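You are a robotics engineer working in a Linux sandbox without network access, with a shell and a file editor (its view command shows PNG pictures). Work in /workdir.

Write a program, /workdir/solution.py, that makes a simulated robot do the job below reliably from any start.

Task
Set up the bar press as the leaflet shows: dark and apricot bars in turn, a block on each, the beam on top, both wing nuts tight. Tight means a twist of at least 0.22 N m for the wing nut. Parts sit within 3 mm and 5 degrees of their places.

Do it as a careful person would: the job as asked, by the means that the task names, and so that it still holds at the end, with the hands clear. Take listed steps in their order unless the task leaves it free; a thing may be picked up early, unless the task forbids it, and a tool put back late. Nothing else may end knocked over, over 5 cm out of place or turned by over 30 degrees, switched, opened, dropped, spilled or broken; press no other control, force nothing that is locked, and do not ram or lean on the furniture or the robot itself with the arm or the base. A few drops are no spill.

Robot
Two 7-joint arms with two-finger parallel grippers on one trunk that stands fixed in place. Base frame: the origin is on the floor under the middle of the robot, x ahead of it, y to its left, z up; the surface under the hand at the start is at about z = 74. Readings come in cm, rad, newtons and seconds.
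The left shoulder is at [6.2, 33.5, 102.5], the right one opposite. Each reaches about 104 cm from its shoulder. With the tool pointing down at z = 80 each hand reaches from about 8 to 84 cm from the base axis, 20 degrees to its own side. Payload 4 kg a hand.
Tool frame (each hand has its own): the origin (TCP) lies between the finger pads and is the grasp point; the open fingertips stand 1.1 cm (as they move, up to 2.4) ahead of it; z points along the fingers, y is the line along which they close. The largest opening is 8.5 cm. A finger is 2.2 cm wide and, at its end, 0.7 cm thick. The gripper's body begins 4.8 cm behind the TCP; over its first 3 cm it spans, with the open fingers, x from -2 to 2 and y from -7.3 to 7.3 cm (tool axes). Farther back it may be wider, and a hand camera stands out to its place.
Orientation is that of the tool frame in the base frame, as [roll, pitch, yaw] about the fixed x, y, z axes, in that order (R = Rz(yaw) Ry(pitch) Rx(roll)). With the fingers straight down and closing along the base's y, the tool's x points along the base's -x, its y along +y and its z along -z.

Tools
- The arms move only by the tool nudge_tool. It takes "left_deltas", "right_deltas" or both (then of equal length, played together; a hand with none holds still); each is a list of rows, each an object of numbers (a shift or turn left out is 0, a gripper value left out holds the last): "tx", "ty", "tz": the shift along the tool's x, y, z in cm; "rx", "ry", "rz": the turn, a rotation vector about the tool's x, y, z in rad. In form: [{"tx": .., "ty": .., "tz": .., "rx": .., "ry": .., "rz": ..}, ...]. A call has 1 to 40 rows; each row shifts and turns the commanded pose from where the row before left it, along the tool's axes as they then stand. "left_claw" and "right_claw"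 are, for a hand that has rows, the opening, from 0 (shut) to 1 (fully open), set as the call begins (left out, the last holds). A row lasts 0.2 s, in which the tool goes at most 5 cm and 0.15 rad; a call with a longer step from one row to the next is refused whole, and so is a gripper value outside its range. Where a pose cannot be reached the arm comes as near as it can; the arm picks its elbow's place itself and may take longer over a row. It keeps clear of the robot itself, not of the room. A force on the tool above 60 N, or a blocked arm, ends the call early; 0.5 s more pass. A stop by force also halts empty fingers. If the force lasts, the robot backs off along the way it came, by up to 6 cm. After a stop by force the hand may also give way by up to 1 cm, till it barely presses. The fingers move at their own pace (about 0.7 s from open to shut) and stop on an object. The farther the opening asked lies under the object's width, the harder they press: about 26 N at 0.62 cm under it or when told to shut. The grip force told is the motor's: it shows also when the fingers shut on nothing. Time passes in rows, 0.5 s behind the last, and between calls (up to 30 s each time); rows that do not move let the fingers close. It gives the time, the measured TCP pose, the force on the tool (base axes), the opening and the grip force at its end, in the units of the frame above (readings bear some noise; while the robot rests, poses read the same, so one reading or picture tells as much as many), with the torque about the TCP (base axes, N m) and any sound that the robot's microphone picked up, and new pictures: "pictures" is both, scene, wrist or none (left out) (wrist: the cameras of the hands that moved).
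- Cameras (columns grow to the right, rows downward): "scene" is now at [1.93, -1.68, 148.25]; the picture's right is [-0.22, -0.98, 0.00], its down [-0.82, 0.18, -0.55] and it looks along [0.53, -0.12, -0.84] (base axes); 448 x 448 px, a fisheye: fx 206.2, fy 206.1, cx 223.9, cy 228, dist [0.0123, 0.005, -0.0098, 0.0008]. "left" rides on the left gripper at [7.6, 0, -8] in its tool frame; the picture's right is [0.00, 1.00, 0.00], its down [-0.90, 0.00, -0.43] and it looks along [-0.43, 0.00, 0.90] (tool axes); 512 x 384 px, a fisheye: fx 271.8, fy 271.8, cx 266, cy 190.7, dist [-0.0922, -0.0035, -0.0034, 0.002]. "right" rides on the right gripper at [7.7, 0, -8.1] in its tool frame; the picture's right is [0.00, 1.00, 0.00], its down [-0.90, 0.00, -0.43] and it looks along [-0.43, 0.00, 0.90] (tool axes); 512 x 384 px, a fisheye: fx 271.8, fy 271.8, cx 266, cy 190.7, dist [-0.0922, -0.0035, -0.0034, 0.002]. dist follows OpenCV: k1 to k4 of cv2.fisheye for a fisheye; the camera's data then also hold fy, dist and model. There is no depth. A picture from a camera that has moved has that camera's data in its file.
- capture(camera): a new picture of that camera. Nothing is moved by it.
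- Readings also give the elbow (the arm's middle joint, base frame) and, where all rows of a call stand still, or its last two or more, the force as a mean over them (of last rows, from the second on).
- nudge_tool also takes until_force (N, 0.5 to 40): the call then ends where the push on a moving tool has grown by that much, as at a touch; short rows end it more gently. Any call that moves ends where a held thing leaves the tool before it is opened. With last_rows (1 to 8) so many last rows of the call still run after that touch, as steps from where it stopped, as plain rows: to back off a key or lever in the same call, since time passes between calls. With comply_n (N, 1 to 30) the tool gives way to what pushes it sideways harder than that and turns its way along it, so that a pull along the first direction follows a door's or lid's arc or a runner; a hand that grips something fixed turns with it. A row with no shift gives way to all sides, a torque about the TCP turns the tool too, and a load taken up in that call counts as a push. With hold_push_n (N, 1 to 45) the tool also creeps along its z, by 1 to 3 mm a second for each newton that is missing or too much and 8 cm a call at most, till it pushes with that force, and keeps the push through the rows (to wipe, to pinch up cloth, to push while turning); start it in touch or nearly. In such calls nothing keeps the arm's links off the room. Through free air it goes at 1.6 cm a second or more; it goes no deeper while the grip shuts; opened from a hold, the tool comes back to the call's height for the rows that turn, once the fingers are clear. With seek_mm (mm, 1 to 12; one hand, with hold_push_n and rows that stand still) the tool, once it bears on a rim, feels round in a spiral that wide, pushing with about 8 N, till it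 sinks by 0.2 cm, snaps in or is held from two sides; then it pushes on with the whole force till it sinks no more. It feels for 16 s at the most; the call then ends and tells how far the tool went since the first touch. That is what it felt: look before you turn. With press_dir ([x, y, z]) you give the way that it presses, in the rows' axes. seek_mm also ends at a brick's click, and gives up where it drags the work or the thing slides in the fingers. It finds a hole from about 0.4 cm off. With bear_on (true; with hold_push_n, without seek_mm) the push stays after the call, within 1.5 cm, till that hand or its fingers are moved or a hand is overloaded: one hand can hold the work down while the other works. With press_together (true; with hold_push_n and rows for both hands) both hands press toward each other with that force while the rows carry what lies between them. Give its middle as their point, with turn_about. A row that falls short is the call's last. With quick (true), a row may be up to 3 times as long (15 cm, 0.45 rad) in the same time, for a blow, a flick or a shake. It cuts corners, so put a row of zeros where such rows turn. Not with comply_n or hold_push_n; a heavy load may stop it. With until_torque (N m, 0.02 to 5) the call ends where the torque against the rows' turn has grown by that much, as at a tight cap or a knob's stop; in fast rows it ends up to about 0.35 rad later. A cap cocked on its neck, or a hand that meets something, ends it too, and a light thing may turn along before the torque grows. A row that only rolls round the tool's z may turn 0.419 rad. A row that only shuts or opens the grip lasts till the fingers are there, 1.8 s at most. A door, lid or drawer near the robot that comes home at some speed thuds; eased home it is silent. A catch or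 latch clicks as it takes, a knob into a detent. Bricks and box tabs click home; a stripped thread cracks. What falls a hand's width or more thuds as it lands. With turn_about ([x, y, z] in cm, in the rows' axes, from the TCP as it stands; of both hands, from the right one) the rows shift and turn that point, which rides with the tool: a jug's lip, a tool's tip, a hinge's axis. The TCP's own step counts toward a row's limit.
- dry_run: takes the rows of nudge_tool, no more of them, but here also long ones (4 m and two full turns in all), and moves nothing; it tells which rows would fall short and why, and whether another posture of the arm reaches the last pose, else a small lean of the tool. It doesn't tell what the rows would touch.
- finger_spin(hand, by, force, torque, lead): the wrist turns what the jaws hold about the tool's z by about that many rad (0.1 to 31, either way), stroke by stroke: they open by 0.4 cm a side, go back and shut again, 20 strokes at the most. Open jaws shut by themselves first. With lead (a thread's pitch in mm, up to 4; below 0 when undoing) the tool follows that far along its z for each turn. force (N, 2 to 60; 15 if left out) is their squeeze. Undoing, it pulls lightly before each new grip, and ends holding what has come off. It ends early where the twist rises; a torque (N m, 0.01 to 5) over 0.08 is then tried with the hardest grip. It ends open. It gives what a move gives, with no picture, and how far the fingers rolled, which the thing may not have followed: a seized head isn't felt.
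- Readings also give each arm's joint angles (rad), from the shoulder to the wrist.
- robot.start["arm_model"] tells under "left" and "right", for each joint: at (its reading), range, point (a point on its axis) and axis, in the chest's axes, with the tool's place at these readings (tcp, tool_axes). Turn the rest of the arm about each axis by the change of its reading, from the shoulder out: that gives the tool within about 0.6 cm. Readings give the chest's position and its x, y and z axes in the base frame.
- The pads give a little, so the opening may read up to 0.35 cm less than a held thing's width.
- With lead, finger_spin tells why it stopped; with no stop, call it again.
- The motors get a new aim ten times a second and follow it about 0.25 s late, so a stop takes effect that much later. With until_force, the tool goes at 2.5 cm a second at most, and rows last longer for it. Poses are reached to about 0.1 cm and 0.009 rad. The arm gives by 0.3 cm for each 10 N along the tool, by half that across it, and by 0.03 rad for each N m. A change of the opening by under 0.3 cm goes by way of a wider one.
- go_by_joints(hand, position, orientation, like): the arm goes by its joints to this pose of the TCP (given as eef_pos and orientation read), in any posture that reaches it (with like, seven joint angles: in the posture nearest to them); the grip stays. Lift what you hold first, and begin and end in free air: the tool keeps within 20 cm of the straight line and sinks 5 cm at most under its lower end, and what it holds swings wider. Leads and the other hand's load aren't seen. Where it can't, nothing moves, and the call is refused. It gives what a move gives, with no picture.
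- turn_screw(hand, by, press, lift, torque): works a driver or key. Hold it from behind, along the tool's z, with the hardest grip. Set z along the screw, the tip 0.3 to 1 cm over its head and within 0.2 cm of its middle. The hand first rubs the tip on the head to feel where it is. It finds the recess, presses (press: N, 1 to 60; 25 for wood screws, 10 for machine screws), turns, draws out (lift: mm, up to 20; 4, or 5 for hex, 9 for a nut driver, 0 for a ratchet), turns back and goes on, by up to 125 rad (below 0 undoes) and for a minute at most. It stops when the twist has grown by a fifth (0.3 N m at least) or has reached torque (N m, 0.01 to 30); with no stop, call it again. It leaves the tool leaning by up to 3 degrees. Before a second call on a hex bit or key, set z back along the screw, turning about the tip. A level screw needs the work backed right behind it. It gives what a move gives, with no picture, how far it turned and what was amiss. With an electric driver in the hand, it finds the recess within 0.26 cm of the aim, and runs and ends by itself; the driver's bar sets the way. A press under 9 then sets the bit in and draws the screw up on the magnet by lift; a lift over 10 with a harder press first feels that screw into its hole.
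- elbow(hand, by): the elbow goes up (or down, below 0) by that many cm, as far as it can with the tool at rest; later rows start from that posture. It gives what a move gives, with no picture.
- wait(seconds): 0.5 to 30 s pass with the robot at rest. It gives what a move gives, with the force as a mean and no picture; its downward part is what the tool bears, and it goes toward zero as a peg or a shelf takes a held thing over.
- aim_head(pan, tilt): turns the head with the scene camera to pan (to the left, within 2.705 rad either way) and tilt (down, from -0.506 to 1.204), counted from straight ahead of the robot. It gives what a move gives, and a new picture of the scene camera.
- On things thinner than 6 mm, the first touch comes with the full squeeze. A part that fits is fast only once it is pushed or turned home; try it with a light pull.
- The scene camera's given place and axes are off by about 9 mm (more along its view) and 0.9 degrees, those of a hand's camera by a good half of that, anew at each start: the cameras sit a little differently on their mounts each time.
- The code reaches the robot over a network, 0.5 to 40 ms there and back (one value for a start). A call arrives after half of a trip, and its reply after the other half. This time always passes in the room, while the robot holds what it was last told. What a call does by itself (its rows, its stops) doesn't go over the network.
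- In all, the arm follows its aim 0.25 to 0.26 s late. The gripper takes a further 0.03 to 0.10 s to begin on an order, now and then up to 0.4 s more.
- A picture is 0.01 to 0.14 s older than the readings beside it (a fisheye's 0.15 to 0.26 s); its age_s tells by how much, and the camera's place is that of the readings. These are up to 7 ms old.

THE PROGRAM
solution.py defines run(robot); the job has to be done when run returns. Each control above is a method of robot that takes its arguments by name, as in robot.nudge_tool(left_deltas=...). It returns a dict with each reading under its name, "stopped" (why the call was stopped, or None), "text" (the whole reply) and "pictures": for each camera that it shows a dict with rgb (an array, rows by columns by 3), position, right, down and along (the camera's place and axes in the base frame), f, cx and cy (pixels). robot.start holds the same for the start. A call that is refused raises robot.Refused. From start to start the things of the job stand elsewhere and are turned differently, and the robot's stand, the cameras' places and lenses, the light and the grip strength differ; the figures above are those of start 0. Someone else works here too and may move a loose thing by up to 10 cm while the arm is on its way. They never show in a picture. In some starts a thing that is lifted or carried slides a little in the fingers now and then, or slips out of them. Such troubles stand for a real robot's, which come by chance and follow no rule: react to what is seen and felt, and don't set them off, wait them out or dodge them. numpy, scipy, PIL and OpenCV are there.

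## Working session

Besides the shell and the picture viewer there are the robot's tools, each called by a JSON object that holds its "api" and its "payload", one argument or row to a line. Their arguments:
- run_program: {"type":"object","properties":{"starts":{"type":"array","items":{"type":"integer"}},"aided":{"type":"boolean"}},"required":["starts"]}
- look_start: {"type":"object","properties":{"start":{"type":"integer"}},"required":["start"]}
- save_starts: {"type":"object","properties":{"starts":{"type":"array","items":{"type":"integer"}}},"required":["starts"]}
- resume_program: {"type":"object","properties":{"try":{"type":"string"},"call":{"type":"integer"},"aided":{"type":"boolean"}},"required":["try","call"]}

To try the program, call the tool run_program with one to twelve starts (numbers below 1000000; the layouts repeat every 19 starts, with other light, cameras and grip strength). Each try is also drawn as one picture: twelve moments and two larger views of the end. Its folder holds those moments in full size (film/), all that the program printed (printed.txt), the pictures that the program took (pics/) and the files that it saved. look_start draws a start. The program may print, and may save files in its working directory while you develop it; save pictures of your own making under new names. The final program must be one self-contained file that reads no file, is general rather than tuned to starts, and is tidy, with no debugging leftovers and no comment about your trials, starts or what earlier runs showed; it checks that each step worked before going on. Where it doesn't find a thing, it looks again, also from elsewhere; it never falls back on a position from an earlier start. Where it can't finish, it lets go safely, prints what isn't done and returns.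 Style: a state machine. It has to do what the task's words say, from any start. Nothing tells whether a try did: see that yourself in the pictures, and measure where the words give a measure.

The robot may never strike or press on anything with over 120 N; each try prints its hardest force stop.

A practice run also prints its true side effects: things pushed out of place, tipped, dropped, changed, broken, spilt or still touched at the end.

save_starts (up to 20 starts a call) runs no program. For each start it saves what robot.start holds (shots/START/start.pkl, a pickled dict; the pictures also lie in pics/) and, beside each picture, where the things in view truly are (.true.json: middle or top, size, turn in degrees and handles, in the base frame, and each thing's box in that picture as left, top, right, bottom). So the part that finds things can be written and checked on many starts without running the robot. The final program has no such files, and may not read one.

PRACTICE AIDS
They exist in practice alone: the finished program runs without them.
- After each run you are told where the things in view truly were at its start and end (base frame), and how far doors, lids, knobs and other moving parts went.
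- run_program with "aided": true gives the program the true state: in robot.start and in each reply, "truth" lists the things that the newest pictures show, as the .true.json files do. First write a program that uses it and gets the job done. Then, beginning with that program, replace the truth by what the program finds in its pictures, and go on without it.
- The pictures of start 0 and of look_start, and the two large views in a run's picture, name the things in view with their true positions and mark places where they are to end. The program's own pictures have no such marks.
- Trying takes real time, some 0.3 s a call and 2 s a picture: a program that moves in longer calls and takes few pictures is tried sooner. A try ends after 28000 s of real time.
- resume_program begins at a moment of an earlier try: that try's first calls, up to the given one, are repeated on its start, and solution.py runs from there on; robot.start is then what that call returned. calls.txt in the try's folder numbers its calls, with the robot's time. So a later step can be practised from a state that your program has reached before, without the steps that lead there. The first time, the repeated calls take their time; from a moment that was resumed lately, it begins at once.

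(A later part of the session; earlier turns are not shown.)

View /workdir/v/a.png

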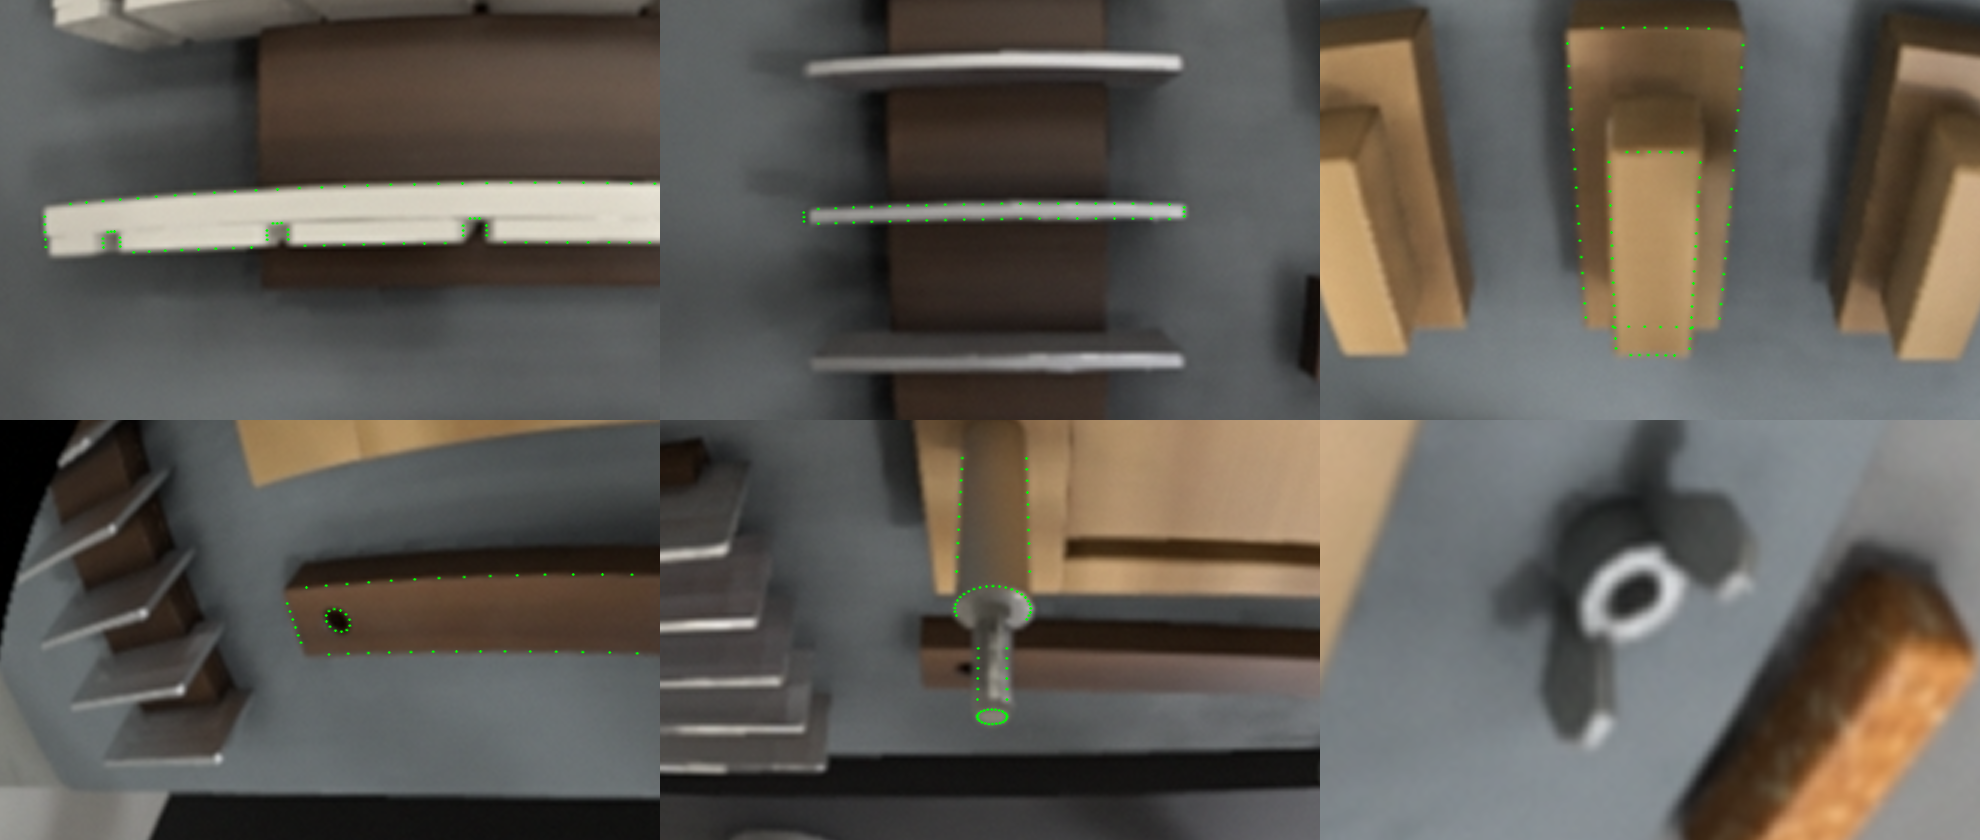

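```bash
cd /workdir
mkdir -p src; cat > src/a_geometry.py <<'E'
"""Set up the bar press: side walls, cross plates, bars, blocks, beam and wing nuts.

Lengths are in cm, angles in rad, forces in N. A pose is a 4 x 4 matrix in the robot's base frame.
"""
import itertools
from dataclasses import dataclass

import cv2
import numpy as np
from scipy import ndimage
from scipy.spatial.transform import Rotation

HANDS = ("left", "right")
TABLE_Z = 74.0
MAT_Z = 75.4

# The press, measured from the middle of the base's top face; x runs along the grooves.
BASE_HEIGHT = 2.35
GROOVE_Y = 4.5
GROOVE_DEPTH = 0.8
SLOT_PITCH = 3.55
MOULD_TOP = 3.6
STUD_X = 10.8
SHOULDER_TOP = 5.6
STUD_TOP = 8.2


# ---------------------------------------------------------------- poses

def shift(x=0.0, y=0.0, z=0.0):
    pose = np.eye(4)
    pose[:3, 3] = x, y, z
    return pose


def turn(x=0.0, y=0.0, z=0.0):
    """The turn given by a rotation vector."""
    pose = np.eye(4)
    pose[:3, :3] = cv2.Rodrigues(np.array([x, y, z], float))[0]
    return pose


def small_step(vector):
    return shift(*vector[:3]) @ turn(*vector[3:])


def inverse(pose):
    result = np.eye(4)
    result[:3, :3] = pose[:3, :3].T
    result[:3, 3] = -pose[:3, 3] @ pose[:3, :3]
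    return result


def apply(pose, points):
    return np.asarray(points, float) @ pose[:3, :3].T + pose[:3, 3]


def rotation_vector(pose):
    return Rotation.from_matrix(pose[:3, :3]).as_rotvec()


def gap(a, b):
    """Distance and angle between two poses."""
    step = inverse(a) @ b
    return np.linalg.norm(step[:3, 3]), np.linalg.norm(rotation_vector(step))


def heading(pose):
    return np.arctan2(pose[1, 0], pose[0, 0])


def unit(vectors):
    return vectors / (np.linalg.norm(vectors, axis=-1, keepdims=True) + 1e-12)


def wrap(angle):
    return (angle + np.pi) % (2 * np.pi) - np.pi


HALF_TURN = turn(z=np.pi)
FINGERS_DOWN = turn(y=np.pi)


# ---------------------------------------------------------------- shapes

def box(x, y, z):
    """A box from three (low, high) spans; a single number is a half width about zero."""
    return np.array([(-s, s) if np.isscalar(s) else sorted(s) for s in (x, y, z)], float).T


def ray_hits(boxes, origin, rays, reach=np.inf):
    """Which rays from the origin meet one of the boxes within `reach` ray lengths."""
    scale = 1 / np.where(np.abs(rays) < 1e-9, 1e-9, rays)
    hit = np.zeros(rays.shape[:-1], bool)
    for low, high in boxes:
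        a, b = (low - origin) * scale, (high - origin) * scale
        enter, leave = np.minimum(a, b).max(-1), np.maximum(a, b).min(-1)
        hit |= (enter < leave) & (leave > 0) & (enter < reach)
    return hit


def box_distance(boxes, points):
    """Distance of each point from the nearest box, below zero inside one."""
    out = np.maximum(boxes[:, None, 0] - points, points - boxes[:, None, 1])
    return (np.linalg.norm(np.maximum(out, 0), axis=-1) + np.minimum(out.max(-1), 0)).min(0)


def box_points(boxes, spacing):
    """Points all over the surfaces of the boxes."""
    points = []
    for low, high in boxes:
        ticks = [np.linspace(a, b, int(np.ceil((b - a) / spacing)) + 1) for a, b in zip(low, high)]
        grid = np.stack(np.meshgrid(*ticks), -1).reshape(-1, 3)
        points.append(grid[((grid == low) | (grid == high)).any(1)])
    return np.concatenate(points)


class Shape:
    """A rigid thing made of boxes, with sample points along its outer edges.

    `rims` are circles (x, y, z, radius) that count as edges too. `bulk` are boxes that hide things
    and are in the way, but have no edges of their own. `rounding` is the radius of the edges.
    """

    def __init__(self, boxes, rims=(), bulk=(), rounding=0.0, spacing=0.4):
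        self.rounding = rounding
        self.boxes = np.array(list(boxes) + list(bulk))
        self.low, self.high = self.boxes[:, 0].min(0), self.boxes[:, 1].max(0)
        self.middle = (self.low + self.high) / 2
        self.corners = box_points(self.boxes, np.inf * 0 + 1e3) if False else box_points(self.boxes, 1e3)
        samples = [s for b in boxes for s in self._box_edges(b, spacing)]
        for x, y, z, radius in rims:
            for a in np.arange(0, 2 * np.pi, np.pi / 10):
                point = x + radius * np.cos(a), y + radius * np.sin(a), z
                samples.append((point, (-np.sin(a), np.cos(a), 0), np.zeros((2, 3))))
        self.points, self.tangents, self.faces = (np.array(column, float) for column in zip(*samples))

    def _box_edges(self, bounds, spacing):
        """Yields point, tangent and the two vectors that lead across the faces beside the edge."""
        size, axes = bounds[1] - bounds[0], np.eye(3)
        for k, (i, j) in enumerate([(1, 2), (0, 2), (0, 1)]):
            count = max(2, int(size[k] / spacing))
            margin = min(0.15 + self.rounding, 0.35 * size[k])
            for side_i, side_j in itertools.product((0, 1), repeat=2):
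                out_i, out_j = axes[i] * (2 * side_i - 1), axes[j] * (2 * side_j - 1)
                corner = axes[i] * bounds[side_i, i] + axes[j] * bounds[side_j, j]
                for along in np.linspace(bounds[0, k] + margin, bounds[1, k] - margin, count):
                    point = corner + axes[k] * along
                    beside = point + 0.02 * np.array([out_i - out_j, out_j - out_i, out_i + out_j])
                    if box_distance(self.boxes, beside).min() > 0:
                        yield (point - self.rounding * (out_i + out_j), axes[k],
                               np.array([-out_i * size[i], -out_j * size[j]]))


def base_shape():
    top, sides = (-GROOVE_DEPTH, 0), (-1, 1)
    boxes = [box(12.8, 6.6, (-BASE_HEIGHT, -GROOVE_DEPTH)), box(8.86, GROOVE_Y - 0.56, top)]
    boxes += [box(8.86, (s * (GROOVE_Y + 0.56), s * 6.6), top) for s in sides]
    boxes += [box((s * 8.86, s * 12.8), 6.6, top) for s in sides]
    posts = [box((s * STUD_X - r, s * STUD_X + r), r, (0, height))
             for s in sides for r, height in ((0.8, SHOULDER_TOP), (0.4, STUD_TOP))]
    return Shape(boxes, bulk=posts, spacing=0.6)


def wall_shape():
    """The slots are on the side of -y."""
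    cuts = [-8.8] + [k * SLOT_PITCH + s * 0.205 for k in range(-2, 3) for s in (-1, 1)] + [8.8]
    ribs = [box(span, (-0.5, -0.08), (0, 4.4)) for span in zip(cuts[::2], cuts[1::2])]
    return Shape([box(8.8, (-0.08, 0.5), (0, 4.4))] + ribs)


BASE = base_shape()
WALL = wall_shape()
PLATE = Shape([box(4.35, 0.15, (0, 3.6))], spacing=0.25)
BAR = Shape([box(3.8, 1.5, (0, 2.0))], rounding=0.25, spacing=0.25)
BLOCK = Shape([box(3.9, 1.55, (0, 1.6)), box(2.55, 0.75, (1.6, 3.6))], spacing=0.25)
BEAM = Shape([box(12.6, 1.38, (0, 1.6))], rims=[(s * STUD_X, 0, 1.6, 0.46) for s in (-1, 1)])


def fingertip_reach(opening):
    """How far the fingertips stand ahead of the TCP: they swing on links."""
    return np.sqrt(5.67 ** 2 - (opening / 2 - 0.55) ** 2) - 3.2


def finger_boxes(opening):
    tip, inner = fingertip_reach(opening), opening / 2
    steps = [(1.1, 0.75, 0, 1.8), (1.1, 1.3, 1.8, 3.8), (1.9, 1.5, 3.8, 7.0), (1.4, 3.1, 4.2, 5.6),
             (1.4, 3.1 + 0.3 * (4.25 - inner), 5.6, 7.0)]
    return np.array([box(width, (s * inner, s * (inner + thick)), (tip - far, tip - near))
                     for width, thick, near, far in steps for s in (-1, 1)])


PALM_BOXES = np.array([box(2.0, 7.3, (-10, -4.8)), box(4.0, 4.4, (-16, -7.8))])
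WRIST_BOXES = np.array([box((4, 10.3), 2.5, (-13, -6.5)), box(4.8, 4.8, (-36, -14))])


@dataclass(eq=False)
class Thing:
    name: str
    shape: Shape
    pose: np.ndarray

    @property
    def middle(self):
        return apply(self.pose, self.shape.middle)


E
sed -i 's/self.corners = box_points(self.boxes, np.inf \* 0 + 1e3) if False else box_points(self.boxes, 1e3)/self.corners = box_points(self.boxes, 1e3)/' src/a_geometry.py
cat > src/b_view.py <<'E'
# ---------------------------------------------------------------- pictures

class View:
    """A picture from a hand camera. `mounts` holds, by hand, the correction of the camera's given pose."""

    def __init__(self, picture, hand, tool, opening, mounts):
        self.hand, self.tool, self.opening, self.mounts = hand, tool, opening, mounts
        self.rgb = np.asarray(picture["rgb"]).astype(np.float32)
        self.given = shift(*picture["position"])
        self.given[:3, :3] = np.array([picture["right"], picture["down"], picture["along"]]).T
        self.focal = np.array([picture["f"], picture.get("fy", picture["f"])])
        self.centre = np.array([picture["cx"], picture["cy"]])
        self.lens = np.r_[np.array(picture["dist"])[::-1], 1.0]
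        self.gripper = np.concatenate([finger_boxes(opening), PALM_BOXES]) + [[-0.15], [0.15]]

    @property
    def camera(self):
        return self.given @ self.mounts[self.hand]

    def pixels(self, local):
        """Fisheye projection of points in the camera's own frame."""
        radius = np.hypot(local[..., 0], local[..., 1]) + 1e-12
        angle = np.arctan2(radius, local[..., 2])
        bent = angle * np.polyval(self.lens, np.minimum(angle, 1.5) ** 2)
        return self.centre + self.focal * local[..., :2] * (bent / radius)[..., None]

    def project(self, points):
        return self.pixels(apply(inverse(self.camera), points))

    def sees(self, points, things=()):
        """Which points are in the picture, hidden neither by the gripper nor by one of the things."""
        eye = self.camera[:3, 3]
        pixels = self.project(points)
        seen = ((pixels > 5) & (pixels < np.array(self.rgb.shape[1::-1]) - 6)).all(-1)
        seen &= np.linalg.norm(pixels - self.centre, axis=-1) < 0.9 * self.focal[0]
        rays = points - eye
        reach = 1 - 0.1 / np.linalg.norm(rays, axis=-1)
        for pose, boxes in [(self.tool, self.gripper)] + [(t.pose, t.shape.boxes) for t in things]:
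            seen &= ~ray_hits(boxes, apply(inverse(pose), eye), rays @ pose[:3, :3], reach)
        return seen


def sample(image, pixels):
    pixels = pixels.astype(np.float32)
    return cv2.remap(image, pixels[..., 0], pixels[..., 1], cv2.INTER_LINEAR, borderMode=cv2.BORDER_REPLICATE)


E
cat > src/d_arms.py <<'E'
# ---------------------------------------------------------------- arms

class Setback(Exception):
    """A step did not work out; the text says how."""


class Kinematics:
    """One arm's joints, to tell beforehand which poses it reaches with room to spare."""

    WRIST_TO_TCP = 31.0

    def __init__(self, start, hand):
        model = start["arm_model"][hand]
        chest = shift(*start["chest position"])
        chest[:3, :3] = np.array(start["chest axes"]).T
        self.rest, self.limits = np.array(model["at"]), np.array(model["range"])
        self.pivots = apply(chest, model["point"])
        self.axes = unit(np.array(model["axis"]) @ chest[:3, :3].T)
        self.tool = shift(*apply(chest, model["tcp"]))
        self.tool[:3, :3] = chest[:3, :3] @ np.array(model["tool_axes"]).T
        self.shoulder = self.pivots[1]
        self.sense = np.sign(self.axes[0, 2])

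    def forward(self, joints):
        """The tool's pose, and each joint's pivot and axis."""
        link, pivots, axes = np.eye(4), [], []
        for pivot, axis, angle in zip(self.pivots, self.axes, joints - self.rest):
            pivots.append(apply(link, pivot))
            axes.append(link[:3, :3] @ axis)
            link = link @ shift(*pivot) @ turn(*axis * angle) @ shift(*-pivot)
        return link @ self.tool, np.array(pivots), np.array(axes)

    def wrist(self, pose):
        """The wrist as seen from the shoulder."""
        return pose[:3, 3] - self.WRIST_TO_TCP * pose[:3, 2] - self.shoulder

    def bearing(self, pose):
        x, y, _ = self.wrist(pose)
        return np.arctan2(y, x)

    def posture(self, pose):
        """Joint angles for the pose with the elbow on top, or None."""
        if np.linalg.norm(self.wrist(pose)) > 73.4:
            return None
        joints = np.array([self.sense * self.bearing(pose), 0.6, 0, 1.4, 0, 1.1, 0])
        joints[6] = self.sense * wrap(heading(pose) - self.bearing(pose))
        free = [0, 1, 3, 4, 5, 6]
        for _ in range(40):
            tool, pivots, axes = self.forward(joints)
            error = np.r_[pose[:3, 3] - tool[:3, 3], 30 * rotation_vector(pose @ inverse(tool))]
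            if np.linalg.norm(error) < 0.05:
                return wrap(joints)
            jacobian = np.r_[np.cross(axes, tool[:3, 3] - pivots).T, 30 * axes.T][:, free]
            step = np.linalg.solve(jacobian.T @ jacobian + 0.5 * np.eye(6), jacobian.T @ error)
            joints[free] += step / max(1, np.abs(step).max() / 0.5)
        return None

    def spare(self, pose):
        """The smallest angle that any joint has left at the pose; below zero if out of reach."""
        joints = self.posture(pose)
        if joints is None:
            return -1.0
        return min((joints - self.limits[:, 0]).min(), (self.limits[:, 1] - joints).min())


def tool_pose(position, yaw, pitch=0.0):
    """Fingers down with the camera toward `yaw`; a pitch above zero lifts the camera's view."""
    return shift(*position) @ turn(z=yaw + np.pi) @ turn(y=-pitch) @ FINGERS_DOWN


def view_pose(target, distance, yaw, slant=0.0):
    """The tool pose whose camera sees the target, clear of the fingers, `slant` off the vertical."""
    pose = tool_pose((0, 0, 0), yaw, slant - 0.26)
    pose[:3, 3] = target - apply(pose, (7.6 - 0.26 * distance, 0, 0.966 * distance - 8))
    return pose


class Arms:
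    """The robot's two arms and hand cameras, with the newest readings."""

    MAX_ROWS = 40

    def __init__(self, robot):
        self.robot, self.reading = robot, dict(robot.start)
        self.kinematics = {hand: Kinematics(robot.start, hand) for hand in HANDS}
        self.mounts = {hand: np.eye(4) for hand in HANDS}

    def call(self, tool, **arguments):
        try:
            reply = getattr(self.robot, tool)(**arguments)
        except self.robot.Refused as refusal:
            raise Setback(f"{tool} was refused: {refusal}") from None
        self.reading.update(reply)
        return reply

    def pose(self, hand):
        pose = shift(*self.reading[f"{hand}_eef_pos"])
        pose[:3, :3] = Rotation.from_euler("xyz", self.reading[f"{hand}_orientation"]).as_matrix()
        return pose

    def joints(self, hand):
        return np.array(self.reading[f"{hand}_joint angles"])

    def opening(self, hand):
        return self.reading[f"{hand}_grip_width"]

    def force(self, hand):
        return np.array(self.reading[f"{hand}_wrist_force"])

    def torque(self, hand):
        return np.array(self.reading[f"{hand}_ft_torque"])

    def wait(self, seconds=0.5):
        self.call("wait", seconds=seconds)

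    def look(self, *hands):
        """A picture from each of these hands, once the arms are at rest."""
        self.wait()
        return [View(self.robot.capture(camera=hand)["pictures"][hand], hand, self.pose(hand),
                     self.opening(hand), self.mounts) for hand in hands]

    def leg(self, hand, start, goal, speed):
        """Poses from start to goal, a row apart. The hand rolls the way round that its last joint allows."""
        arm = self.kinematics[hand]
        roll = wrap(heading(goal) - heading(start))
        if abs(roll) > 0.3:
            last_joint = self.joints(hand)[6] + arm.sense * (
                wrap(heading(start) - heading(self.pose(hand))) + roll - arm.bearing(goal) + arm.bearing(self.pose(hand)))
            roll -= arm.sense * 2 * np.pi * np.round(last_joint / (2 * np.pi))
        tilt = rotation_vector(inverse(turn(z=roll) @ start) @ goal)
        travel = goal[:3, 3] - start[:3, 3]
        swing = np.linalg.norm(tilt) + abs(roll)
        count = int(np.ceil(max(np.linalg.norm(travel) / speed, swing / min(0.14, 0.07 * speed), 1)))
        ramp = np.minimum(np.arange(1, count + 4), np.arange(count + 3, 0, -1)).clip(max=3) if count > 2 else np.ones(count)
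        poses = []
        for share in np.cumsum(ramp) / ramp.sum():
            pose = turn(z=share * roll) @ start @ turn(*share * tilt)
            pose[:3, 3] = start[:3, 3] + share * travel
            poses.append(pose)
        return poses

    @staticmethod
    def row(step):
        values = np.r_[step[:3, 3], rotation_vector(step)]
        return dict(zip(("tx", "ty", "tz", "rx", "ry", "rz"), values.tolist()))

    def nudge(self, rows, **options):
        """Plays the rows of each hand; tells why the robot stopped early, or None."""
        count = max(map(len, rows.values()))
        for first in range(0, count, self.MAX_ROWS):
            chunk = {f"{hand}_deltas": (steps + [{}] * count)[first:min(first + self.MAX_ROWS, count)]
                     for hand, steps in rows.items()}
            stopped = self.call("nudge_tool", **chunk, **options)["stopped"]
            if stopped:
                return stopped
        return None

    def move(self, routes, speed=4.5, **options):
        """Takes each hand along its list of poses, `speed` cm a row."""
        rows = {}
        for hand, route in routes.items():
            poses = [self.pose(hand)]
            for goal in route:
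                poses += self.leg(hand, poses[-1], goal, speed)
            rows[hand] = [self.row(inverse(a) @ b) for a, b in zip(poses, poses[1:])]
        return self.nudge(rows, **options)

    def take_posture(self, hand, goal):
        """Goes to a pose in free air by the joints, which puts the elbow on top."""
        self.call("go_by_joints", hand=hand, position=goal[:3, 3].tolist(),
                  orientation=Rotation.from_matrix(goal[:3, :3]).as_euler("xyz").tolist(),
                  like=self.kinematics[hand].posture(goal).tolist())


E
cat > ex5.py <<'E'
import pickle
def run(robot):
    A=Arms(robot); log=open('log.txt','w'); V=[]
    def note(tag,goals):
        for h,g in goals.items():
            print(tag,h,A.reading['clock'],np.round(gap(A.pose(h),g),3),A.joints(h).round(2),np.round(A.kinematics[h].posture(g),2),file=log)
    def snap(*hs):
        A.wait()
        for h in hs: V.append((robot.capture(camera=h)['pictures'][h],h,A.pose(h),A.opening(h)))
    spots={'left':[(36,36),(64,36),(64,10),(36,10)],'right':[(36,-16),(64,-16),(64,-44),(36,-44)]}
    for k in range(4):
        goals={h:view_pose(np.array([*spots[h][k],MAT_Z]),36,0,0.09) for h in HANDS}
        if k==0:
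            for h in HANDS:
                try: A.take_posture(h,goals[h])
                except Setback as e: print(e,file=log); A.move({h:[goals[h]]})
        else: print(A.move({h:[goals[h]] for h in HANDS}),file=log)
        note('survey',goals); snap(*HANDS)
    base=[t for t in robot.start['truth'] if t['name']=='press base'][0]
    c=np.array([*base['centre'][:2],77.7])
    for h in HANDS:
        sh=A.kinematics[h].shoulder; az=np.arctan2(c[1]-sh[1],c[0]-sh[0])
        for dy,sl in ((-1.9,.5),(0,.15),(1.9,.45)):
            g=view_pose(c,27,az+dy,sl)
            print(A.move({h:[g]}),file=log); note('cal',{h:g}); snap(h)
        if h=='left': g=tool_pose((36,42,105),0); A.move({h:[g]}); note('park',{h:g})
    pickle.dump(V,open('views.pkl','wb'))
E
python3 - <<'E'
import pickle
exec(open('/workdir/src/a_geometry.py').read()+open('/workdir/src/b_view.py').read()+open('/workdir/src/d_arms.py').read())
np.set_printoptions(precision=2,suppress=True)
st=pickle.load(open('/workdir/shots/0/start.pkl','rb'))
for h in HANDS:
    K=Kinematics(st,h)
    for yaw in (0,1,-1,2.5):
        g=view_pose(np.array([55,0,75.4]),30,yaw,.3); print(h,yaw,heading(g),K.posture(g),K.sense*wrap(heading(g)-K.bearing(g)),apply(g,(7.6,0,-8)))
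print([len(s.points) for s in (BASE,WALL,PLATE,BAR,BLOCK,BEAM)])
E
cat src/a_geometry.py src/b_view.py src/d_arms.py ex5.py > solution.py
```

```text
left 0 -1.2246467991473532e-16 [ 0.57  0.79  0.    0.94 -0.02  1.45 -0.57] -0.5799865172955894 [ 63.95  -0.   104.04]
left 1 0.9999999999999999 [ 0.55  0.74  0.    1.04 -0.04  1.37 -1.54] -1.5625907237969248 [ 59.84   7.53 104.04]
left -1 -1.0 [0.61 0.8  0.   0.93 0.02 1.46 0.39] 0.38449709061685367 [ 59.84  -7.53 104.04]
left 2.5 2.5 [ 0.59  0.68  0.    1.15 -0.    1.27 -3.09] -3.099450751807799 [ 47.83   5.36 104.04]
right 0 -1.2246467991473532e-16 [ 0.57  0.79  0.    0.94 -0.02  1.45 -0.57] -0.5736747473117902 [ 63.95  -0.   104.04]
right 1 0.9999999999999999 [0.61 0.8  0.   0.93 0.02 1.46 0.39] 0.3910050393812523 [ 59.84   7.53 104.04]
right -1 -1.0 [ 0.55  0.74  0.    1.04 -0.04  1.37 -1.54] -1.5561893633395165 [ 59.84  -7.53 104.04]
right 2.5 2.5 [0.63 0.72 0.   1.07 0.04 1.34 1.86] 1.869025204275168 [ 47.83   5.36 104.04]
[394, 378, 200, 200, 280, 328]
```

{"api": "run_program", "payload": {
  "starts": [0,1,3,5,8,9,10,14],
  "aided": true
}}

```text
start 0: the program ran to its end; ended at 66 s after 36 calls; force stops 0; side effects: none; picture: runs/008_start0/film.png
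truly, at the start (base frame, cm): press base middle [61.8, -4.7, 80.6], turned -180.0 degrees; side wall middle [63.5, 20.7, 78.1], turned -92.0 degrees; side wall middle [68.3, 20.6, 78.1], turned -92.0 degrees; cross plate middle [43.0, 19.0, 77.6], turned -92.0 degrees; cross plate middle [46.4, 18.8, 77.6], turned -92.0 degrees; cross plate middle [49.8, 18.7, 77.6], turned -92.0 degrees; cross plate middle [53.2, 18.6, 77.6], turned -92.0 degrees; cross plate middle [56.6, 18.5, 77.6], turned -92.0 degrees; dark bar middle [48.9, -32.6, 76.4], turned -176.0 degrees; press block middle [55.7, -51.4, 75.6], turned 81.0 degrees; apricot bar middle [62.2, -38.8, 76.8], turned 17.0 degrees; press block middle [36.5, -9.5, 77.2], turned -180.0 degrees; dark bar middle [43.7, -21.8, 76.4], turned 96.0 degrees; press block middle [35.6, -23.1, 77.2], turned 178.0 degrees; apricot bar middle [73.4, -40.7, 75.7], turned 80.0 degrees; press block middle [40.4, -41.7, 77.2], turned 134.0 degrees
truly, at the end (base frame, cm): press base middle [61.8, -4.7, 80.6], turned -180.0 degrees; side wall middle [63.5, 20.7, 78.1], turned -92.0 degrees; side wall middle [68.3, 20.6, 78.1], turned -92.0 degrees; cross plate middle [43.0, 19.0, 77.6], turned -92.0 degrees; cross plate middle [46.4, 18.8, 77.6], turned -92.0 degrees; cross plate middle [49.8, 18.7, 77.6], turned -92.0 degrees; cross plate middle [53.2, 18.6, 77.6], turned -92.0 degrees; cross plate middle [56.6, 18.5, 77.6], turned -92.0 degrees; dark bar middle [48.9, -32.6, 76.4], turned -176.0 degrees; press block middle [55.7, -51.4, 75.6], turned 81.0 degrees; apricot bar middle [62.2, -38.8, 76.8], turned 17.0 degrees; press block middle [36.5, -9.5, 77.2], turned -180.0 degrees; dark bar middle [43.7, -21.8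, 76.4], turned 96.0 degrees; press block middle [35.6, -23.1, 77.2], turned 178.0 degrees; apricot bar middle [73.4, -40.7, 75.7], turned 80.0 degrees; press block middle [40.4, -41.7, 77.2], turned 134.0 degrees

start 1: the program crashed; ended at 32 s after 18 calls; force stops 0; side effects: none; picture: runs/008_start1/film.png
truly, at the start (base frame, cm): press base middle [68.2, -7.4, 80.7], turned 114.0 degrees; side wall middle [67.5, 17.0, 78.1], turned -90.0 degrees; side wall middle [72.3, 17.0, 78.1], turned -90.0 degrees; cross plate middle [47.1, 14.5, 77.6], turned -90.0 degrees; cross plate middle [50.5, 14.5, 77.6], turned -90.0 degrees; cross plate middle [53.9, 14.5, 77.6], turned -90.0 degrees; cross plate middle [57.3, 14.5, 77.6], turned -90.0 degrees; cross plate middle [60.7, 14.5, 77.6], turned -90.0 degrees; dark bar middle [42.4, -29.4, 76.4], turned -167.0 degrees; press block middle [43.1, -2.6, 77.2], turned 26.0 degrees; apricot bar middle [79.3, -42.8, 75.0], turned 16.0 degrees; press block middle [46.2, -47.2, 77.2], turned -174.0 degrees; dark bar middle [54.1, -25.3, 76.4], turned 78.0 degrees; press block middle [60.5, -53.5, 75.8], turned 72.0 degrees; apricot bar middle [68.2, -32.4, 76.8], turned 58.0 degrees; press block middle [41.0, -41.8, 77.2], turned 173.0 degrees
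truly, at the end (base frame, cm): press base middle [68.2, -7.4, 80.7], turned 114.0 degrees; side wall middle [67.5, 17.0, 78.1], turned -90.0 degrees; side wall middle [72.3, 17.0, 78.1], turned -90.0 degrees; cross plate middle [47.1, 14.5, 77.6], turned -90.0 degrees; cross plate middle [50.5, 14.5, 77.6], turned -90.0 degrees; cross plate middle [53.9, 14.5, 77.6], turned -90.0 degrees; cross plate middle [57.3, 14.5, 77.6], turned -90.0 degrees; cross plate middle [60.7, 14.5, 77.6], turned -90.0 degrees; dark bar middle [42.4, -29.4, 76.4], turned -167.0 degrees; press block middle [43.1, -2.6, 77.2], turned 26.0 degrees; apricot bar middle [79.3, -42.8, 75.0], turned 16.0 degrees; press block middle [46.2, -47.2, 77.2], turned -174.0 degrees; dark bar middle [54.1, -25.3, 76.4], turned 78.0 degrees; press block middle [60.5, -53.5, 75.8], turned 72.0 degrees; apricot bar middle [68.2, -32.4, 76.8], turned 58.0 degrees; press block middle [41.0, -41.8, 77.2], turned 173.0 degrees
Traceback (most recent call last):
  File "solution.py", line 453, in run
    print(A.move({h:[g]}),file=log); note('cal',{h:g}); snap(h)
                                     ~~~~^^^^^^^^^^^^^
  File "solution.py", line 434, in note
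    print(tag,h,A.reading['clock'],np.round(gap(A.pose(h),g),3),A.joints(h).round(2),np.round(A.kinematics[h].posture(g),2),file=log)
                                                                                     ~~~~~~~~^^^^^^^^^^^^^^^^^^^^^^^^^^^^^^
TypeError: unsupported operand type(s) for *: 'NoneType' and 'float'

start 3: the program ran to its end; ended at 66 s after 36 calls; force stops 0; side effects: none; picture: runs/008_start3/film.png
truly, at the start (base frame, cm): press base middle [51.8, 6.0, 80.7], turned -90.0 degrees; side wall middle [56.4, 31.0, 78.1], turned -90.0 degrees; side wall middle [61.2, 31.0, 78.1], turned -90.0 degrees; cross plate middle [36.0, 28.5, 77.6], turned -90.0 degrees; cross plate middle [39.4, 28.5, 77.6], turned -90.0 degrees; cross plate middle [42.8, 28.5, 77.6], turned -90.0 degrees; cross plate middle [46.2, 28.5, 77.6], turned -90.0 degrees; cross plate middle [49.6, 28.5, 77.6], turned -90.0 degrees; dark bar middle [57.1, -22.5, 76.8], turned 145.0 degrees; press block middle [37.5, -13.0, 77.2], turned 155.0 degrees; apricot bar middle [69.1, -28.2, 75.5], turned 36.0 degrees; press block middle [30.5, -24.0, 77.2], turned -165.0 degrees; dark bar middle [41.3, -39.1, 75.7], turned -131.0 degrees; press block middle [45.9, -13.7, 77.2], turned 15.0 degrees; apricot bar middle [50.7, -39.5, 75.0], turned -56.0 degrees; press block middle [39.5, -30.4, 77.2], turned 116.0 degrees
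truly, at the end (base frame, cm): press base middle [51.8, 6.0, 80.7], turned -90.0 degrees; side wall middle [56.4, 31.0, 78.1], turned -90.0 degrees; side wall middle [61.2, 31.0, 78.1], turned -90.0 degrees; cross plate middle [36.0, 28.5, 77.6], turned -90.0 degrees; cross plate middle [39.4, 28.5, 77.6], turned -90.0 degrees; cross plate middle [42.8, 28.5, 77.6], turned -90.0 degrees; cross plate middle [46.2, 28.5, 77.6], turned -90.0 degrees; cross plate middle [49.6, 28.5, 77.6], turned -90.0 degrees; dark bar middle [57.1, -22.5, 76.8], turned 145.0 degrees; press block middle [37.5, -13.0, 77.2], turned 155.0 degrees; apricot bar middle [69.1, -28.2, 75.5], turned 36.0 degrees; press block middle [30.5, -24.0, 77.2], turned -165.0 degrees; dark bar middle [41.3, -39.1, 75.7], turned -131.0 degrees; press block middle [45.9, -13.7, 77.2], turned 15.0 degrees; apricot bar middle [50.7, -39.5, 75.0], turned -56.0 degrees; press block middle [39.5, -30.4, 77.2], turned 116.0 degrees

start 5: the program ran to its end; ended at 66 s after 36 calls; force stops 0; side effects: none; picture: runs/008_start5/film.png
truly, at the start (base frame, cm): press base middle [39.8, 3.3, 80.7], turned -91.0 degrees; side wall middle [47.8, 26.2, 78.1], turned -92.0 degrees; side wall middle [52.6, 26.1, 78.1], turned -92.0 degrees; cross plate middle [27.3, 24.3, 77.6], turned -92.0 degrees; cross plate middle [30.7, 24.2, 77.6], turned -92.0 degrees; cross plate middle [34.1, 24.1, 77.6], turned -92.0 degrees; cross plate middle [37.5, 24.0, 77.6], turned -92.0 degrees; cross plate middle [40.9, 23.9, 77.6], turned -92.0 degrees; dark bar middle [58.6, -11.8, 75.0], turned -5.0 degrees; press block middle [36.0, -17.0, 77.2], turned -92.0 degrees; apricot bar middle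 [48.4, -25.5, 76.8], turned 38.0 degrees; press block middle [35.5, -22.0, 77.2], turned 81.0 degrees; dark bar middle [45.8, -42.3, 75.6], turned -92.0 degrees; press block middle [31.5, -43.1, 76.6], turned -141.0 degrees; apricot bar middle [49.2, -17.7, 76.8], turned -95.0 degrees; press block middle [29.7, -32.3, 77.2], turned 85.0 degrees
truly, at the end (base frame, cm): press base middle [39.8, 3.3, 80.7], turned -91.0 degrees; side wall middle [47.8, 26.2, 78.1], turned -92.0 degrees; side wall middle [52.6, 26.1, 78.1], turned -92.0 degrees; cross plate middle [27.3, 24.3, 77.6], turned -92.0 degrees; cross plate middle [30.7, 24.2, 77.6], turned -92.0 degrees; cross plate middle [34.1, 24.1, 77.6], turned -92.0 degrees; cross plate middle [37.5, 24.0, 77.6], turned -92.0 degrees; cross plate middle [40.9, 23.9, 77.6], turned -92.0 degrees; dark bar middle [58.6, -11.8, 75.0], turned -5.0 degrees; press block middle [36.0, -17.0, 77.2], turned -92.0 degrees; apricot bar middle [48.4, -25.5, 76.8], turned 38.0 degrees; press block middle [35.5, -22.0, 77.2], turned 81.0 degrees; dark bar middle [45.8, -42.3, 75.6], turned -92.0 degrees; press block middle [31.5, -43.1, 76.6], turned -141.0 degrees; apricot bar middle [49.2, -17.7, 76.8], turned -95.0 degrees; press block middle [29.7, -32.3, 77.2], turned 85.0 degrees

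start 8: the program ran to its end; ended at 66 s after 36 calls; force stops 0; side effects: none; picture: runs/008_start8/film.png
truly, at the start (base frame, cm): press base middle [41.8, 6.0, 80.7], turned -90.0 degrees; side wall middle [46.4, 31.0, 78.1], turned -90.0 degrees; side wall middle [51.2, 31.0, 78.1], turned -90.0 degrees; cross plate middle [26.0, 28.5, 77.6], turned -90.0 degrees; cross plate middle [29.4, 28.5, 77.6], turned -90.0 degrees; cross plate middle [32.8, 28.5, 77.6], turned -90.0 degrees; cross plate middle [36.2, 28.5, 77.6], turned -90.0 degrees; cross plate middle [39.6, 28.5, 77.6], turned -90.0 degrees; dark bar middle [58.5, -21.4, 75.0], turned -160.0 degrees; press block middle [35.2, -10.1, 77.2], turned -85.0 degrees; apricot bar middle [54.4, 4.6, 76.4], turned 48.0 degrees; press block middle [37.7, -29.9, 77.2], turned 147.0 degrees; dark bar middle [48.3, -18.7, 76.8], turned -90.0 degrees; press block middle [26.8, -28.7, 77.2], turned -46.0 degrees; apricot bar middle [52.5, -39.6, 75.5], turned 93.0 degrees; press block middle [23.6, -12.5, 77.2], turned -5.0 degrees
truly, at the end (base frame, cm): press base middle [41.8, 6.0, 80.7], turned -90.0 degrees; side wall middle [46.4, 31.0, 78.1], turned -90.0 degrees; side wall middle [51.2, 31.0, 78.1], turned -90.0 degrees; cross plate middle [26.0, 28.5, 77.6], turned -90.0 degrees; cross plate middle [29.4, 28.5, 77.6], turned -90.0 degrees; cross plate middle [32.8, 28.5, 77.6], turned -90.0 degrees; cross plate middle [36.2, 28.5, 77.6], turned -90.0 degrees; cross plate middle [39.6, 28.5, 77.6], turned -90.0 degrees; dark bar middle [58.5, -21.4, 75.0], turned -160.0 degrees; press block middle [35.2, -10.1, 77.2], turned -85.0 degrees; apricot bar middle [54.4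, 4.6, 76.4], turned 48.0 degrees; press block middle [37.7, -29.9, 77.2], turned 147.0 degrees; dark bar middle [48.3, -18.7, 76.8], turned -90.0 degrees; press block middle [26.8, -28.7, 77.2], turned -46.0 degrees; apricot bar middle [52.5, -39.6, 75.5], turned 93.0 degrees; press block middle [23.6, -12.5, 77.2], turned -5.0 degrees

start 9: the program ran to its end; ended at 67 s after 36 calls; force stops 0; side effects: none; picture: runs/008_start9/film.png
truly, at the start (base frame, cm): press base middle [56.8, 1.0, 80.7], turned -90.0 degrees; side wall middle [61.4, 26.0, 78.1], turned -90.0 degrees; side wall middle [66.2, 26.0, 78.1], turned -90.0 degrees; cross plate middle [41.0, 23.5, 77.6], turned -90.0 degrees; cross plate middle [44.4, 23.5, 77.6], turned -90.0 degrees; cross plate middle [47.8, 23.5, 77.6], turned -90.0 degrees; cross plate middle [51.2, 23.5, 77.6], turned -90.0 degrees; cross plate middle [54.6, 23.5, 77.6], turned -90.0 degrees; dark bar middle [64.3, -27.5, 76.8], turned -17.0 degrees; press block middle [76.3, -8.2, 75.4], turned 179.0 degrees; apricot bar middle [73.7, -41.1, 75.0], turned -56.0 degrees; press block middle [72.8, -25.8, 75.8], turned -3.0 degrees; dark bar middle [56.9, -43.8, 75.7], turned -51.0 degrees; press block middle [48.3, -44.6, 76.5], turned 170.0 degrees; apricot bar middle [63.3, -34.9, 76.8], turned -90.0 degrees; press block middle [47.9, -27.1, 77.2], turned 52.0 degrees
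truly, at the end (base frame, cm): press base middle [56.8, 1.0, 80.7], turned -90.0 degrees; side wall middle [61.4, 26.0, 78.1], turned -90.0 degrees; side wall middle [66.2, 26.0, 78.1], turned -90.0 degrees; cross plate middle [41.0, 23.5, 77.6], turned -90.0 degrees; cross plate middle [44.4, 23.5, 77.6], turned -90.0 degrees; cross plate middle [47.8, 23.5, 77.6], turned -90.0 degrees; cross plate middle [51.2, 23.5, 77.6], turned -90.0 degrees; cross plate middle [54.6, 23.5, 77.6], turned -90.0 degrees; dark bar middle [64.3, -27.5, 76.8], turned -17.0 degrees; press block middle [76.3, -8.2, 75.4], turned 179.0 degrees; apricot bar middle [73.7, -41.1, 75.0], turned -56.0 degrees; press block middle [72.8, -25.8, 75.8], turned -3.0 degrees; dark bar middle [56.9, -43.8, 75.7], turned -51.0 degrees; press block middle [48.3, -44.6, 76.5], turned 170.0 degrees; apricot bar middle [63.3, -34.9, 76.8], turned -90.0 degrees; press block middle [47.9, -27.1, 77.2], turned 52.0 degrees

start 10: the program ran to its end; ended at 66 s after 36 calls; force stops 0; side effects: none; picture: runs/008_start10/film.png
truly, at the start (base frame, cm): press base middle [46.8, 5.5, 80.7], turned -89.0 degrees; side wall middle [50.9, 30.6, 78.1], turned -89.0 degrees; side wall middle [55.7, 30.7, 78.1], turned -89.0 degrees; cross plate middle [30.6, 27.7, 77.6], turned -89.0 degrees; cross plate middle [34.0, 27.7, 77.6], turned -89.0 degrees; cross plate middle [37.3, 27.8, 77.6], turned -89.0 degrees; cross plate middle [40.7, 27.9, 77.6], turned -89.0 degrees; cross plate middle [44.1, 28.0, 77.6], turned -89.0 degrees; dark bar middle [64.1, -16.1, 75.5], turned -151.0 degrees; press block middle [37.7, -12.6, 77.2], turned 93.0 degrees; apricot bar middle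 [54.0, -24.6, 76.8], turned -89.0 degrees; press block middle [42.6, -21.8, 77.2], turned -125.0 degrees; dark bar middle [61.3, 10.8, 76.1], turned -83.0 degrees; press block middle [29.6, -26.9, 77.2], turned 84.0 degrees; apricot bar middle [51.8, -39.1, 75.8], turned 33.0 degrees; press block middle [41.7, -31.1, 77.2], turned -89.0 degrees
truly, at the end (base frame, cm): press base middle [46.8, 5.5, 80.7], turned -89.0 degrees; side wall middle [50.9, 30.6, 78.1], turned -89.0 degrees; side wall middle [55.7, 30.7, 78.1], turned -89.0 degrees; cross plate middle [30.6, 27.7, 77.6], turned -89.0 degrees; cross plate middle [34.0, 27.7, 77.6], turned -89.0 degrees; cross plate middle [37.3, 27.8, 77.6], turned -89.0 degrees; cross plate middle [40.7, 27.9, 77.6], turned -89.0 degrees; cross plate middle [44.1, 28.0, 77.6], turned -89.0 degrees; dark bar middle [64.1, -16.1, 75.5], turned -151.0 degrees; press block middle [37.7, -12.6, 77.2], turned 93.0 degrees; apricot bar middle [54.0, -24.6, 76.8], turned -89.0 degrees; press block middle [42.6, -21.8, 77.2], turned -125.0 degrees; dark bar middle [61.3, 10.8, 76.1], turned -83.0 degrees; press block middle [29.6, -26.9, 77.2], turned 84.0 degrees; apricot bar middle [51.8, -39.1, 75.8], turned 33.0 degrees; press block middle [41.7, -31.1, 77.2], turned -89.0 degrees

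start 14: the program ran to its end; ended at 67 s after 36 calls; force stops 0; side effects: none; picture: runs/008_start14/film.png
truly, at the start (base frame, cm): press base middle [51.8, -9.0, 80.7], turned -90.0 degrees; side wall middle [56.4, 16.0, 78.1], turned -90.0 degrees; side wall middle [61.2, 16.0, 78.1], turned -90.0 degrees; cross plate middle [36.0, 13.5, 77.6], turned -90.0 degrees; cross plate middle [39.4, 13.5, 77.6], turned -90.0 degrees; cross plate middle [42.8, 13.5, 77.6], turned -90.0 degrees; cross plate middle [46.2, 13.5, 77.6], turned -90.0 degrees; cross plate middle [49.6, 13.5, 77.6], turned -90.0 degrees; dark bar middle [47.1, -37.9, 76.4], turned 12.0 degrees; press block middle [31.7, -27.7, 77.2], turned -44.0 degrees; apricot bar middle [58.3, -39.3, 76.8], turned -90.0 degrees; press block middle [69.7, -37.7, 75.8], turned -129.0 degrees; dark bar middle [63.0, -4.9, 76.4], turned -9.0 degrees; press block middle [37.6, -42.6, 77.2], turned -166.0 degrees; apricot bar middle [54.2, -53.2, 75.0], turned 95.0 degrees; press block middle [42.5, -57.0, 75.4], turned -94.0 degrees
truly, at the end (base frame, cm): press base middle [51.8, -9.0, 80.7], turned -90.0 degrees; side wall middle [56.4, 16.0, 78.1], turned -90.0 degrees; side wall middle [61.2, 16.0, 78.1], turned -90.0 degrees; cross plate middle [36.0, 13.5, 77.6], turned -90.0 degrees; cross plate middle [39.4, 13.5, 77.6], turned -90.0 degrees; cross plate middle [42.8, 13.5, 77.6], turned -90.0 degrees; cross plate middle [46.2, 13.5, 77.6], turned -90.0 degrees; cross plate middle [49.6, 13.5, 77.6], turned -90.0 degrees; dark bar middle [47.1, -37.9, 76.4], turned 12.0 degrees; press block middle [31.7, -27.7, 77.2], turned -44.0 degrees; apricot bar middle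 [58.3, -39.3, 76.8], turned -90.0 degrees; press block middle [69.7, -37.7, 75.8], turned -129.0 degrees; dark bar middle [63.0, -4.9, 76.4], turned -9.0 degrees; press block middle [37.6, -42.6, 77.2], turned -166.0 degrees; apricot bar middle [54.2, -53.2, 75.0], turned 95.0 degrees; press block middle [42.5, -57.0, 75.4], turned -94.0 degrees
```

```bash
cd /workdir; ls runs; cut -c1-150 runs/*_start14/log.txt | grep -v None
```

```text
002_start1
003_start2
004_start2
005_start2
006_start16
007_start16
008_start0
008_start1
008_start10
008_start14
008_start3
008_start5
008_start8
008_start9
survey left 17.4 [0.026 0.005] [-0.17 -0.17 -0.02  2.11 -0.04  1.04  0.17] [-0.14 -0.17  0.    2.11 -0.03  1.03  0.15]
survey right 17.4 [0.063 0.005] [ 0.37 -0.03 -0.27  1.99  0.11  1.04 -0.69] [ 0.65 -0.03  0.    1.99  0.12  1.05 -0.71]
survey left 21.0 [0.223 0.003] [-0.09  0.48 -0.03  1.32  0.01  1.17  0.06] [-0.06  0.48  0.    1.32 -0.01  1.17  0.07]
survey right 21.0 [0.199 0.004] [ 0.24  0.56 -0.15  1.2   0.14  1.23 -0.4 ] [ 0.32  0.55  0.    1.21  0.06  1.22 -0.34]
survey left 24.6 [0.316 0.004] [ 0.41  0.61 -0.04  1.1   0.1   1.28 -0.46] [ 0.43  0.6   0.    1.11  0.07  1.27 -0.45]
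survey right 24.6 [0.119 0.004] [-0.29  0.51 -0.12  1.27  0.04  1.19  0.18] [-0.22  0.51  0.    1.28 -0.04  1.19  0.23]
survey left 28.3 [0.271 0.006] [ 0.68  0.07 -0.14  1.9   0.16  1.06 -0.89] [ 0.8   0.06  0.    1.89  0.14  1.07 -0.86]
survey right 28.3 [0.08  0.004] [-0.52 -0.11 -0.04  2.06 -0.1   1.04  0.52] [-0.47 -0.11  0.    2.06 -0.09  1.04  0.51]
cal left 34.9 [0.343 0.008] [ 0.7   0.81 -0.5   1.04  0.6   1.39  1.47] [0.92 0.76 0.   1.06 0.25 1.3  1.67]
cal left 40.5 [0.14  0.003] [ 0.64  0.68 -0.2   1.19  0.14  1.17 -0.08] [ 0.74  0.67  0.    1.19 -0.    1.17  0.01]
cal left 45.9 [0.107 0.004] [ 0.67  0.77  0.16  1.02 -0.3   1.34 -1.65] [ 0.6   0.77  0.    1.02 -0.19  1.32 -1.71]
park left 50.5 [0.221 0.004] [-0.05  0.02  0.26  1.84 -0.01  1.29  0.3 ] [-0.3   0.03  0.    1.82 -0.    1.29  0.3 ]
cal right 54.5 [0.285 0.002] [ 0.1   0.54 -0.26  1.5  -0.12  1.09 -1.68] [ 0.26  0.52  0.    1.5  -0.27  1.11 -1.56]
cal right 60.1 [0.257 0.005] [ 0.05  0.52 -0.67  1.58  0.39  1.05 -0.33] [ 0.48  0.43  0.    1.61 -0.    0.99  0.01]
cal right 65.5 [0.107 0.003] [ 0.09  0.74 -1.03  1.46  0.83  1.37  1.18] [0.65 0.52 0.   1.48 0.21 1.12 1.65]
```

```bash
cd /workdir
cat > dev.py <<'E'
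import pickle,glob,json,time
for f in sorted(glob.glob('/workdir/src/*.py')): exec(compile(open(f).read(),f,'exec'))
from PIL import Image
np.set_printoptions(precision=2,suppress=True,linewidth=160)
def load(path):
    m={h:np.eye(4) for h in HANDS}
    return [View(*v,m) for v in pickle.load(open(path,'rb'))],m
def truth(s):
    seen={}
    for c in ('scene','left','right'):
        for t in json.load(open(f'/workdir/shots/{s%19}/pics/000_{c}.true.json'))['things']: seen[(t['name'],tuple(t['centre']))]=t
    return list(seen.values())
def u8(a): return np.clip(a,0,255).astype(np.uint8)
def save(ims,out='/workdir/v/a.png',cols=3):
    ims=[u8(i if i.ndim==3 else np.dstack([i]*3)) for i in ims]
    h=max(i.shape[0] for i in ims);w=max(i.shape[1] for i in ims);rows=-(-len(ims)//cols)
    S=np.zeros((rows*h,cols*w,3),np.uint8)
    for k,i in enumerate(ims): S[k//cols*h:k//cols*h+i.shape[0],k%cols*w:k%cols*w+i.shape[1]]=i
    Image.fromarray(S).save(out)
def overlay(v,things,s=2,at=None,half=(60,80)):
    im=u8(cv2.resize(v.rgb,None,fx=s,fy=s,interpolation=cv2.INTER_CUBIC)).copy()
    for t in things:
        P=apply(t.pose,t.shape.points); P=P[v.sees(P,things)]
        for u in v.project(P): cv2.circle(im,tuple(int(a) for a in np.round((u*s+(s-1)/2)*4)),3,(0,255,0),-1,cv2.LINE_AA,2)
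    if at is not None:
        u=np.clip(v.project(np.array(at,float)),0,511);u=(u*s).astype(int);b=200*s;im=cv2.copyMakeBorder(im,b,b,b,b,0)
        im=im[u[1]+b-half[0]*s:u[1]+b+half[0]*s,u[0]+b-half[1]*s:u[0]+b+half[1]*s]
    return im
E
python3 - <<'E'
exec(open('/workdir/dev.py').read())
ims=[]
for s in (0,3,5,8,9,14):
    V,m=load(f'/workdir/runs/008_start{s}/views.pkl')
    X,Y=np.meshgrid(np.arange(92,14,-1/5.5),np.arange(50,-66,-1/5.5),indexing='ij');P=np.stack([X,Y,X*0+76.5],-1)
    best=np.full(X.shape,1e9);im=np.zeros(X.shape+(3,))
    for v in V[:8]:
        d=np.linalg.norm(P-v.camera[:3,3],axis=-1)+1e3*~v.sees(P);k=d<best;best[k]=d[k];im[k]=sample(v.rgb,v.project(P))[k]
    ims.append(im)
save(ims)
E
```

```text
(no output)
```

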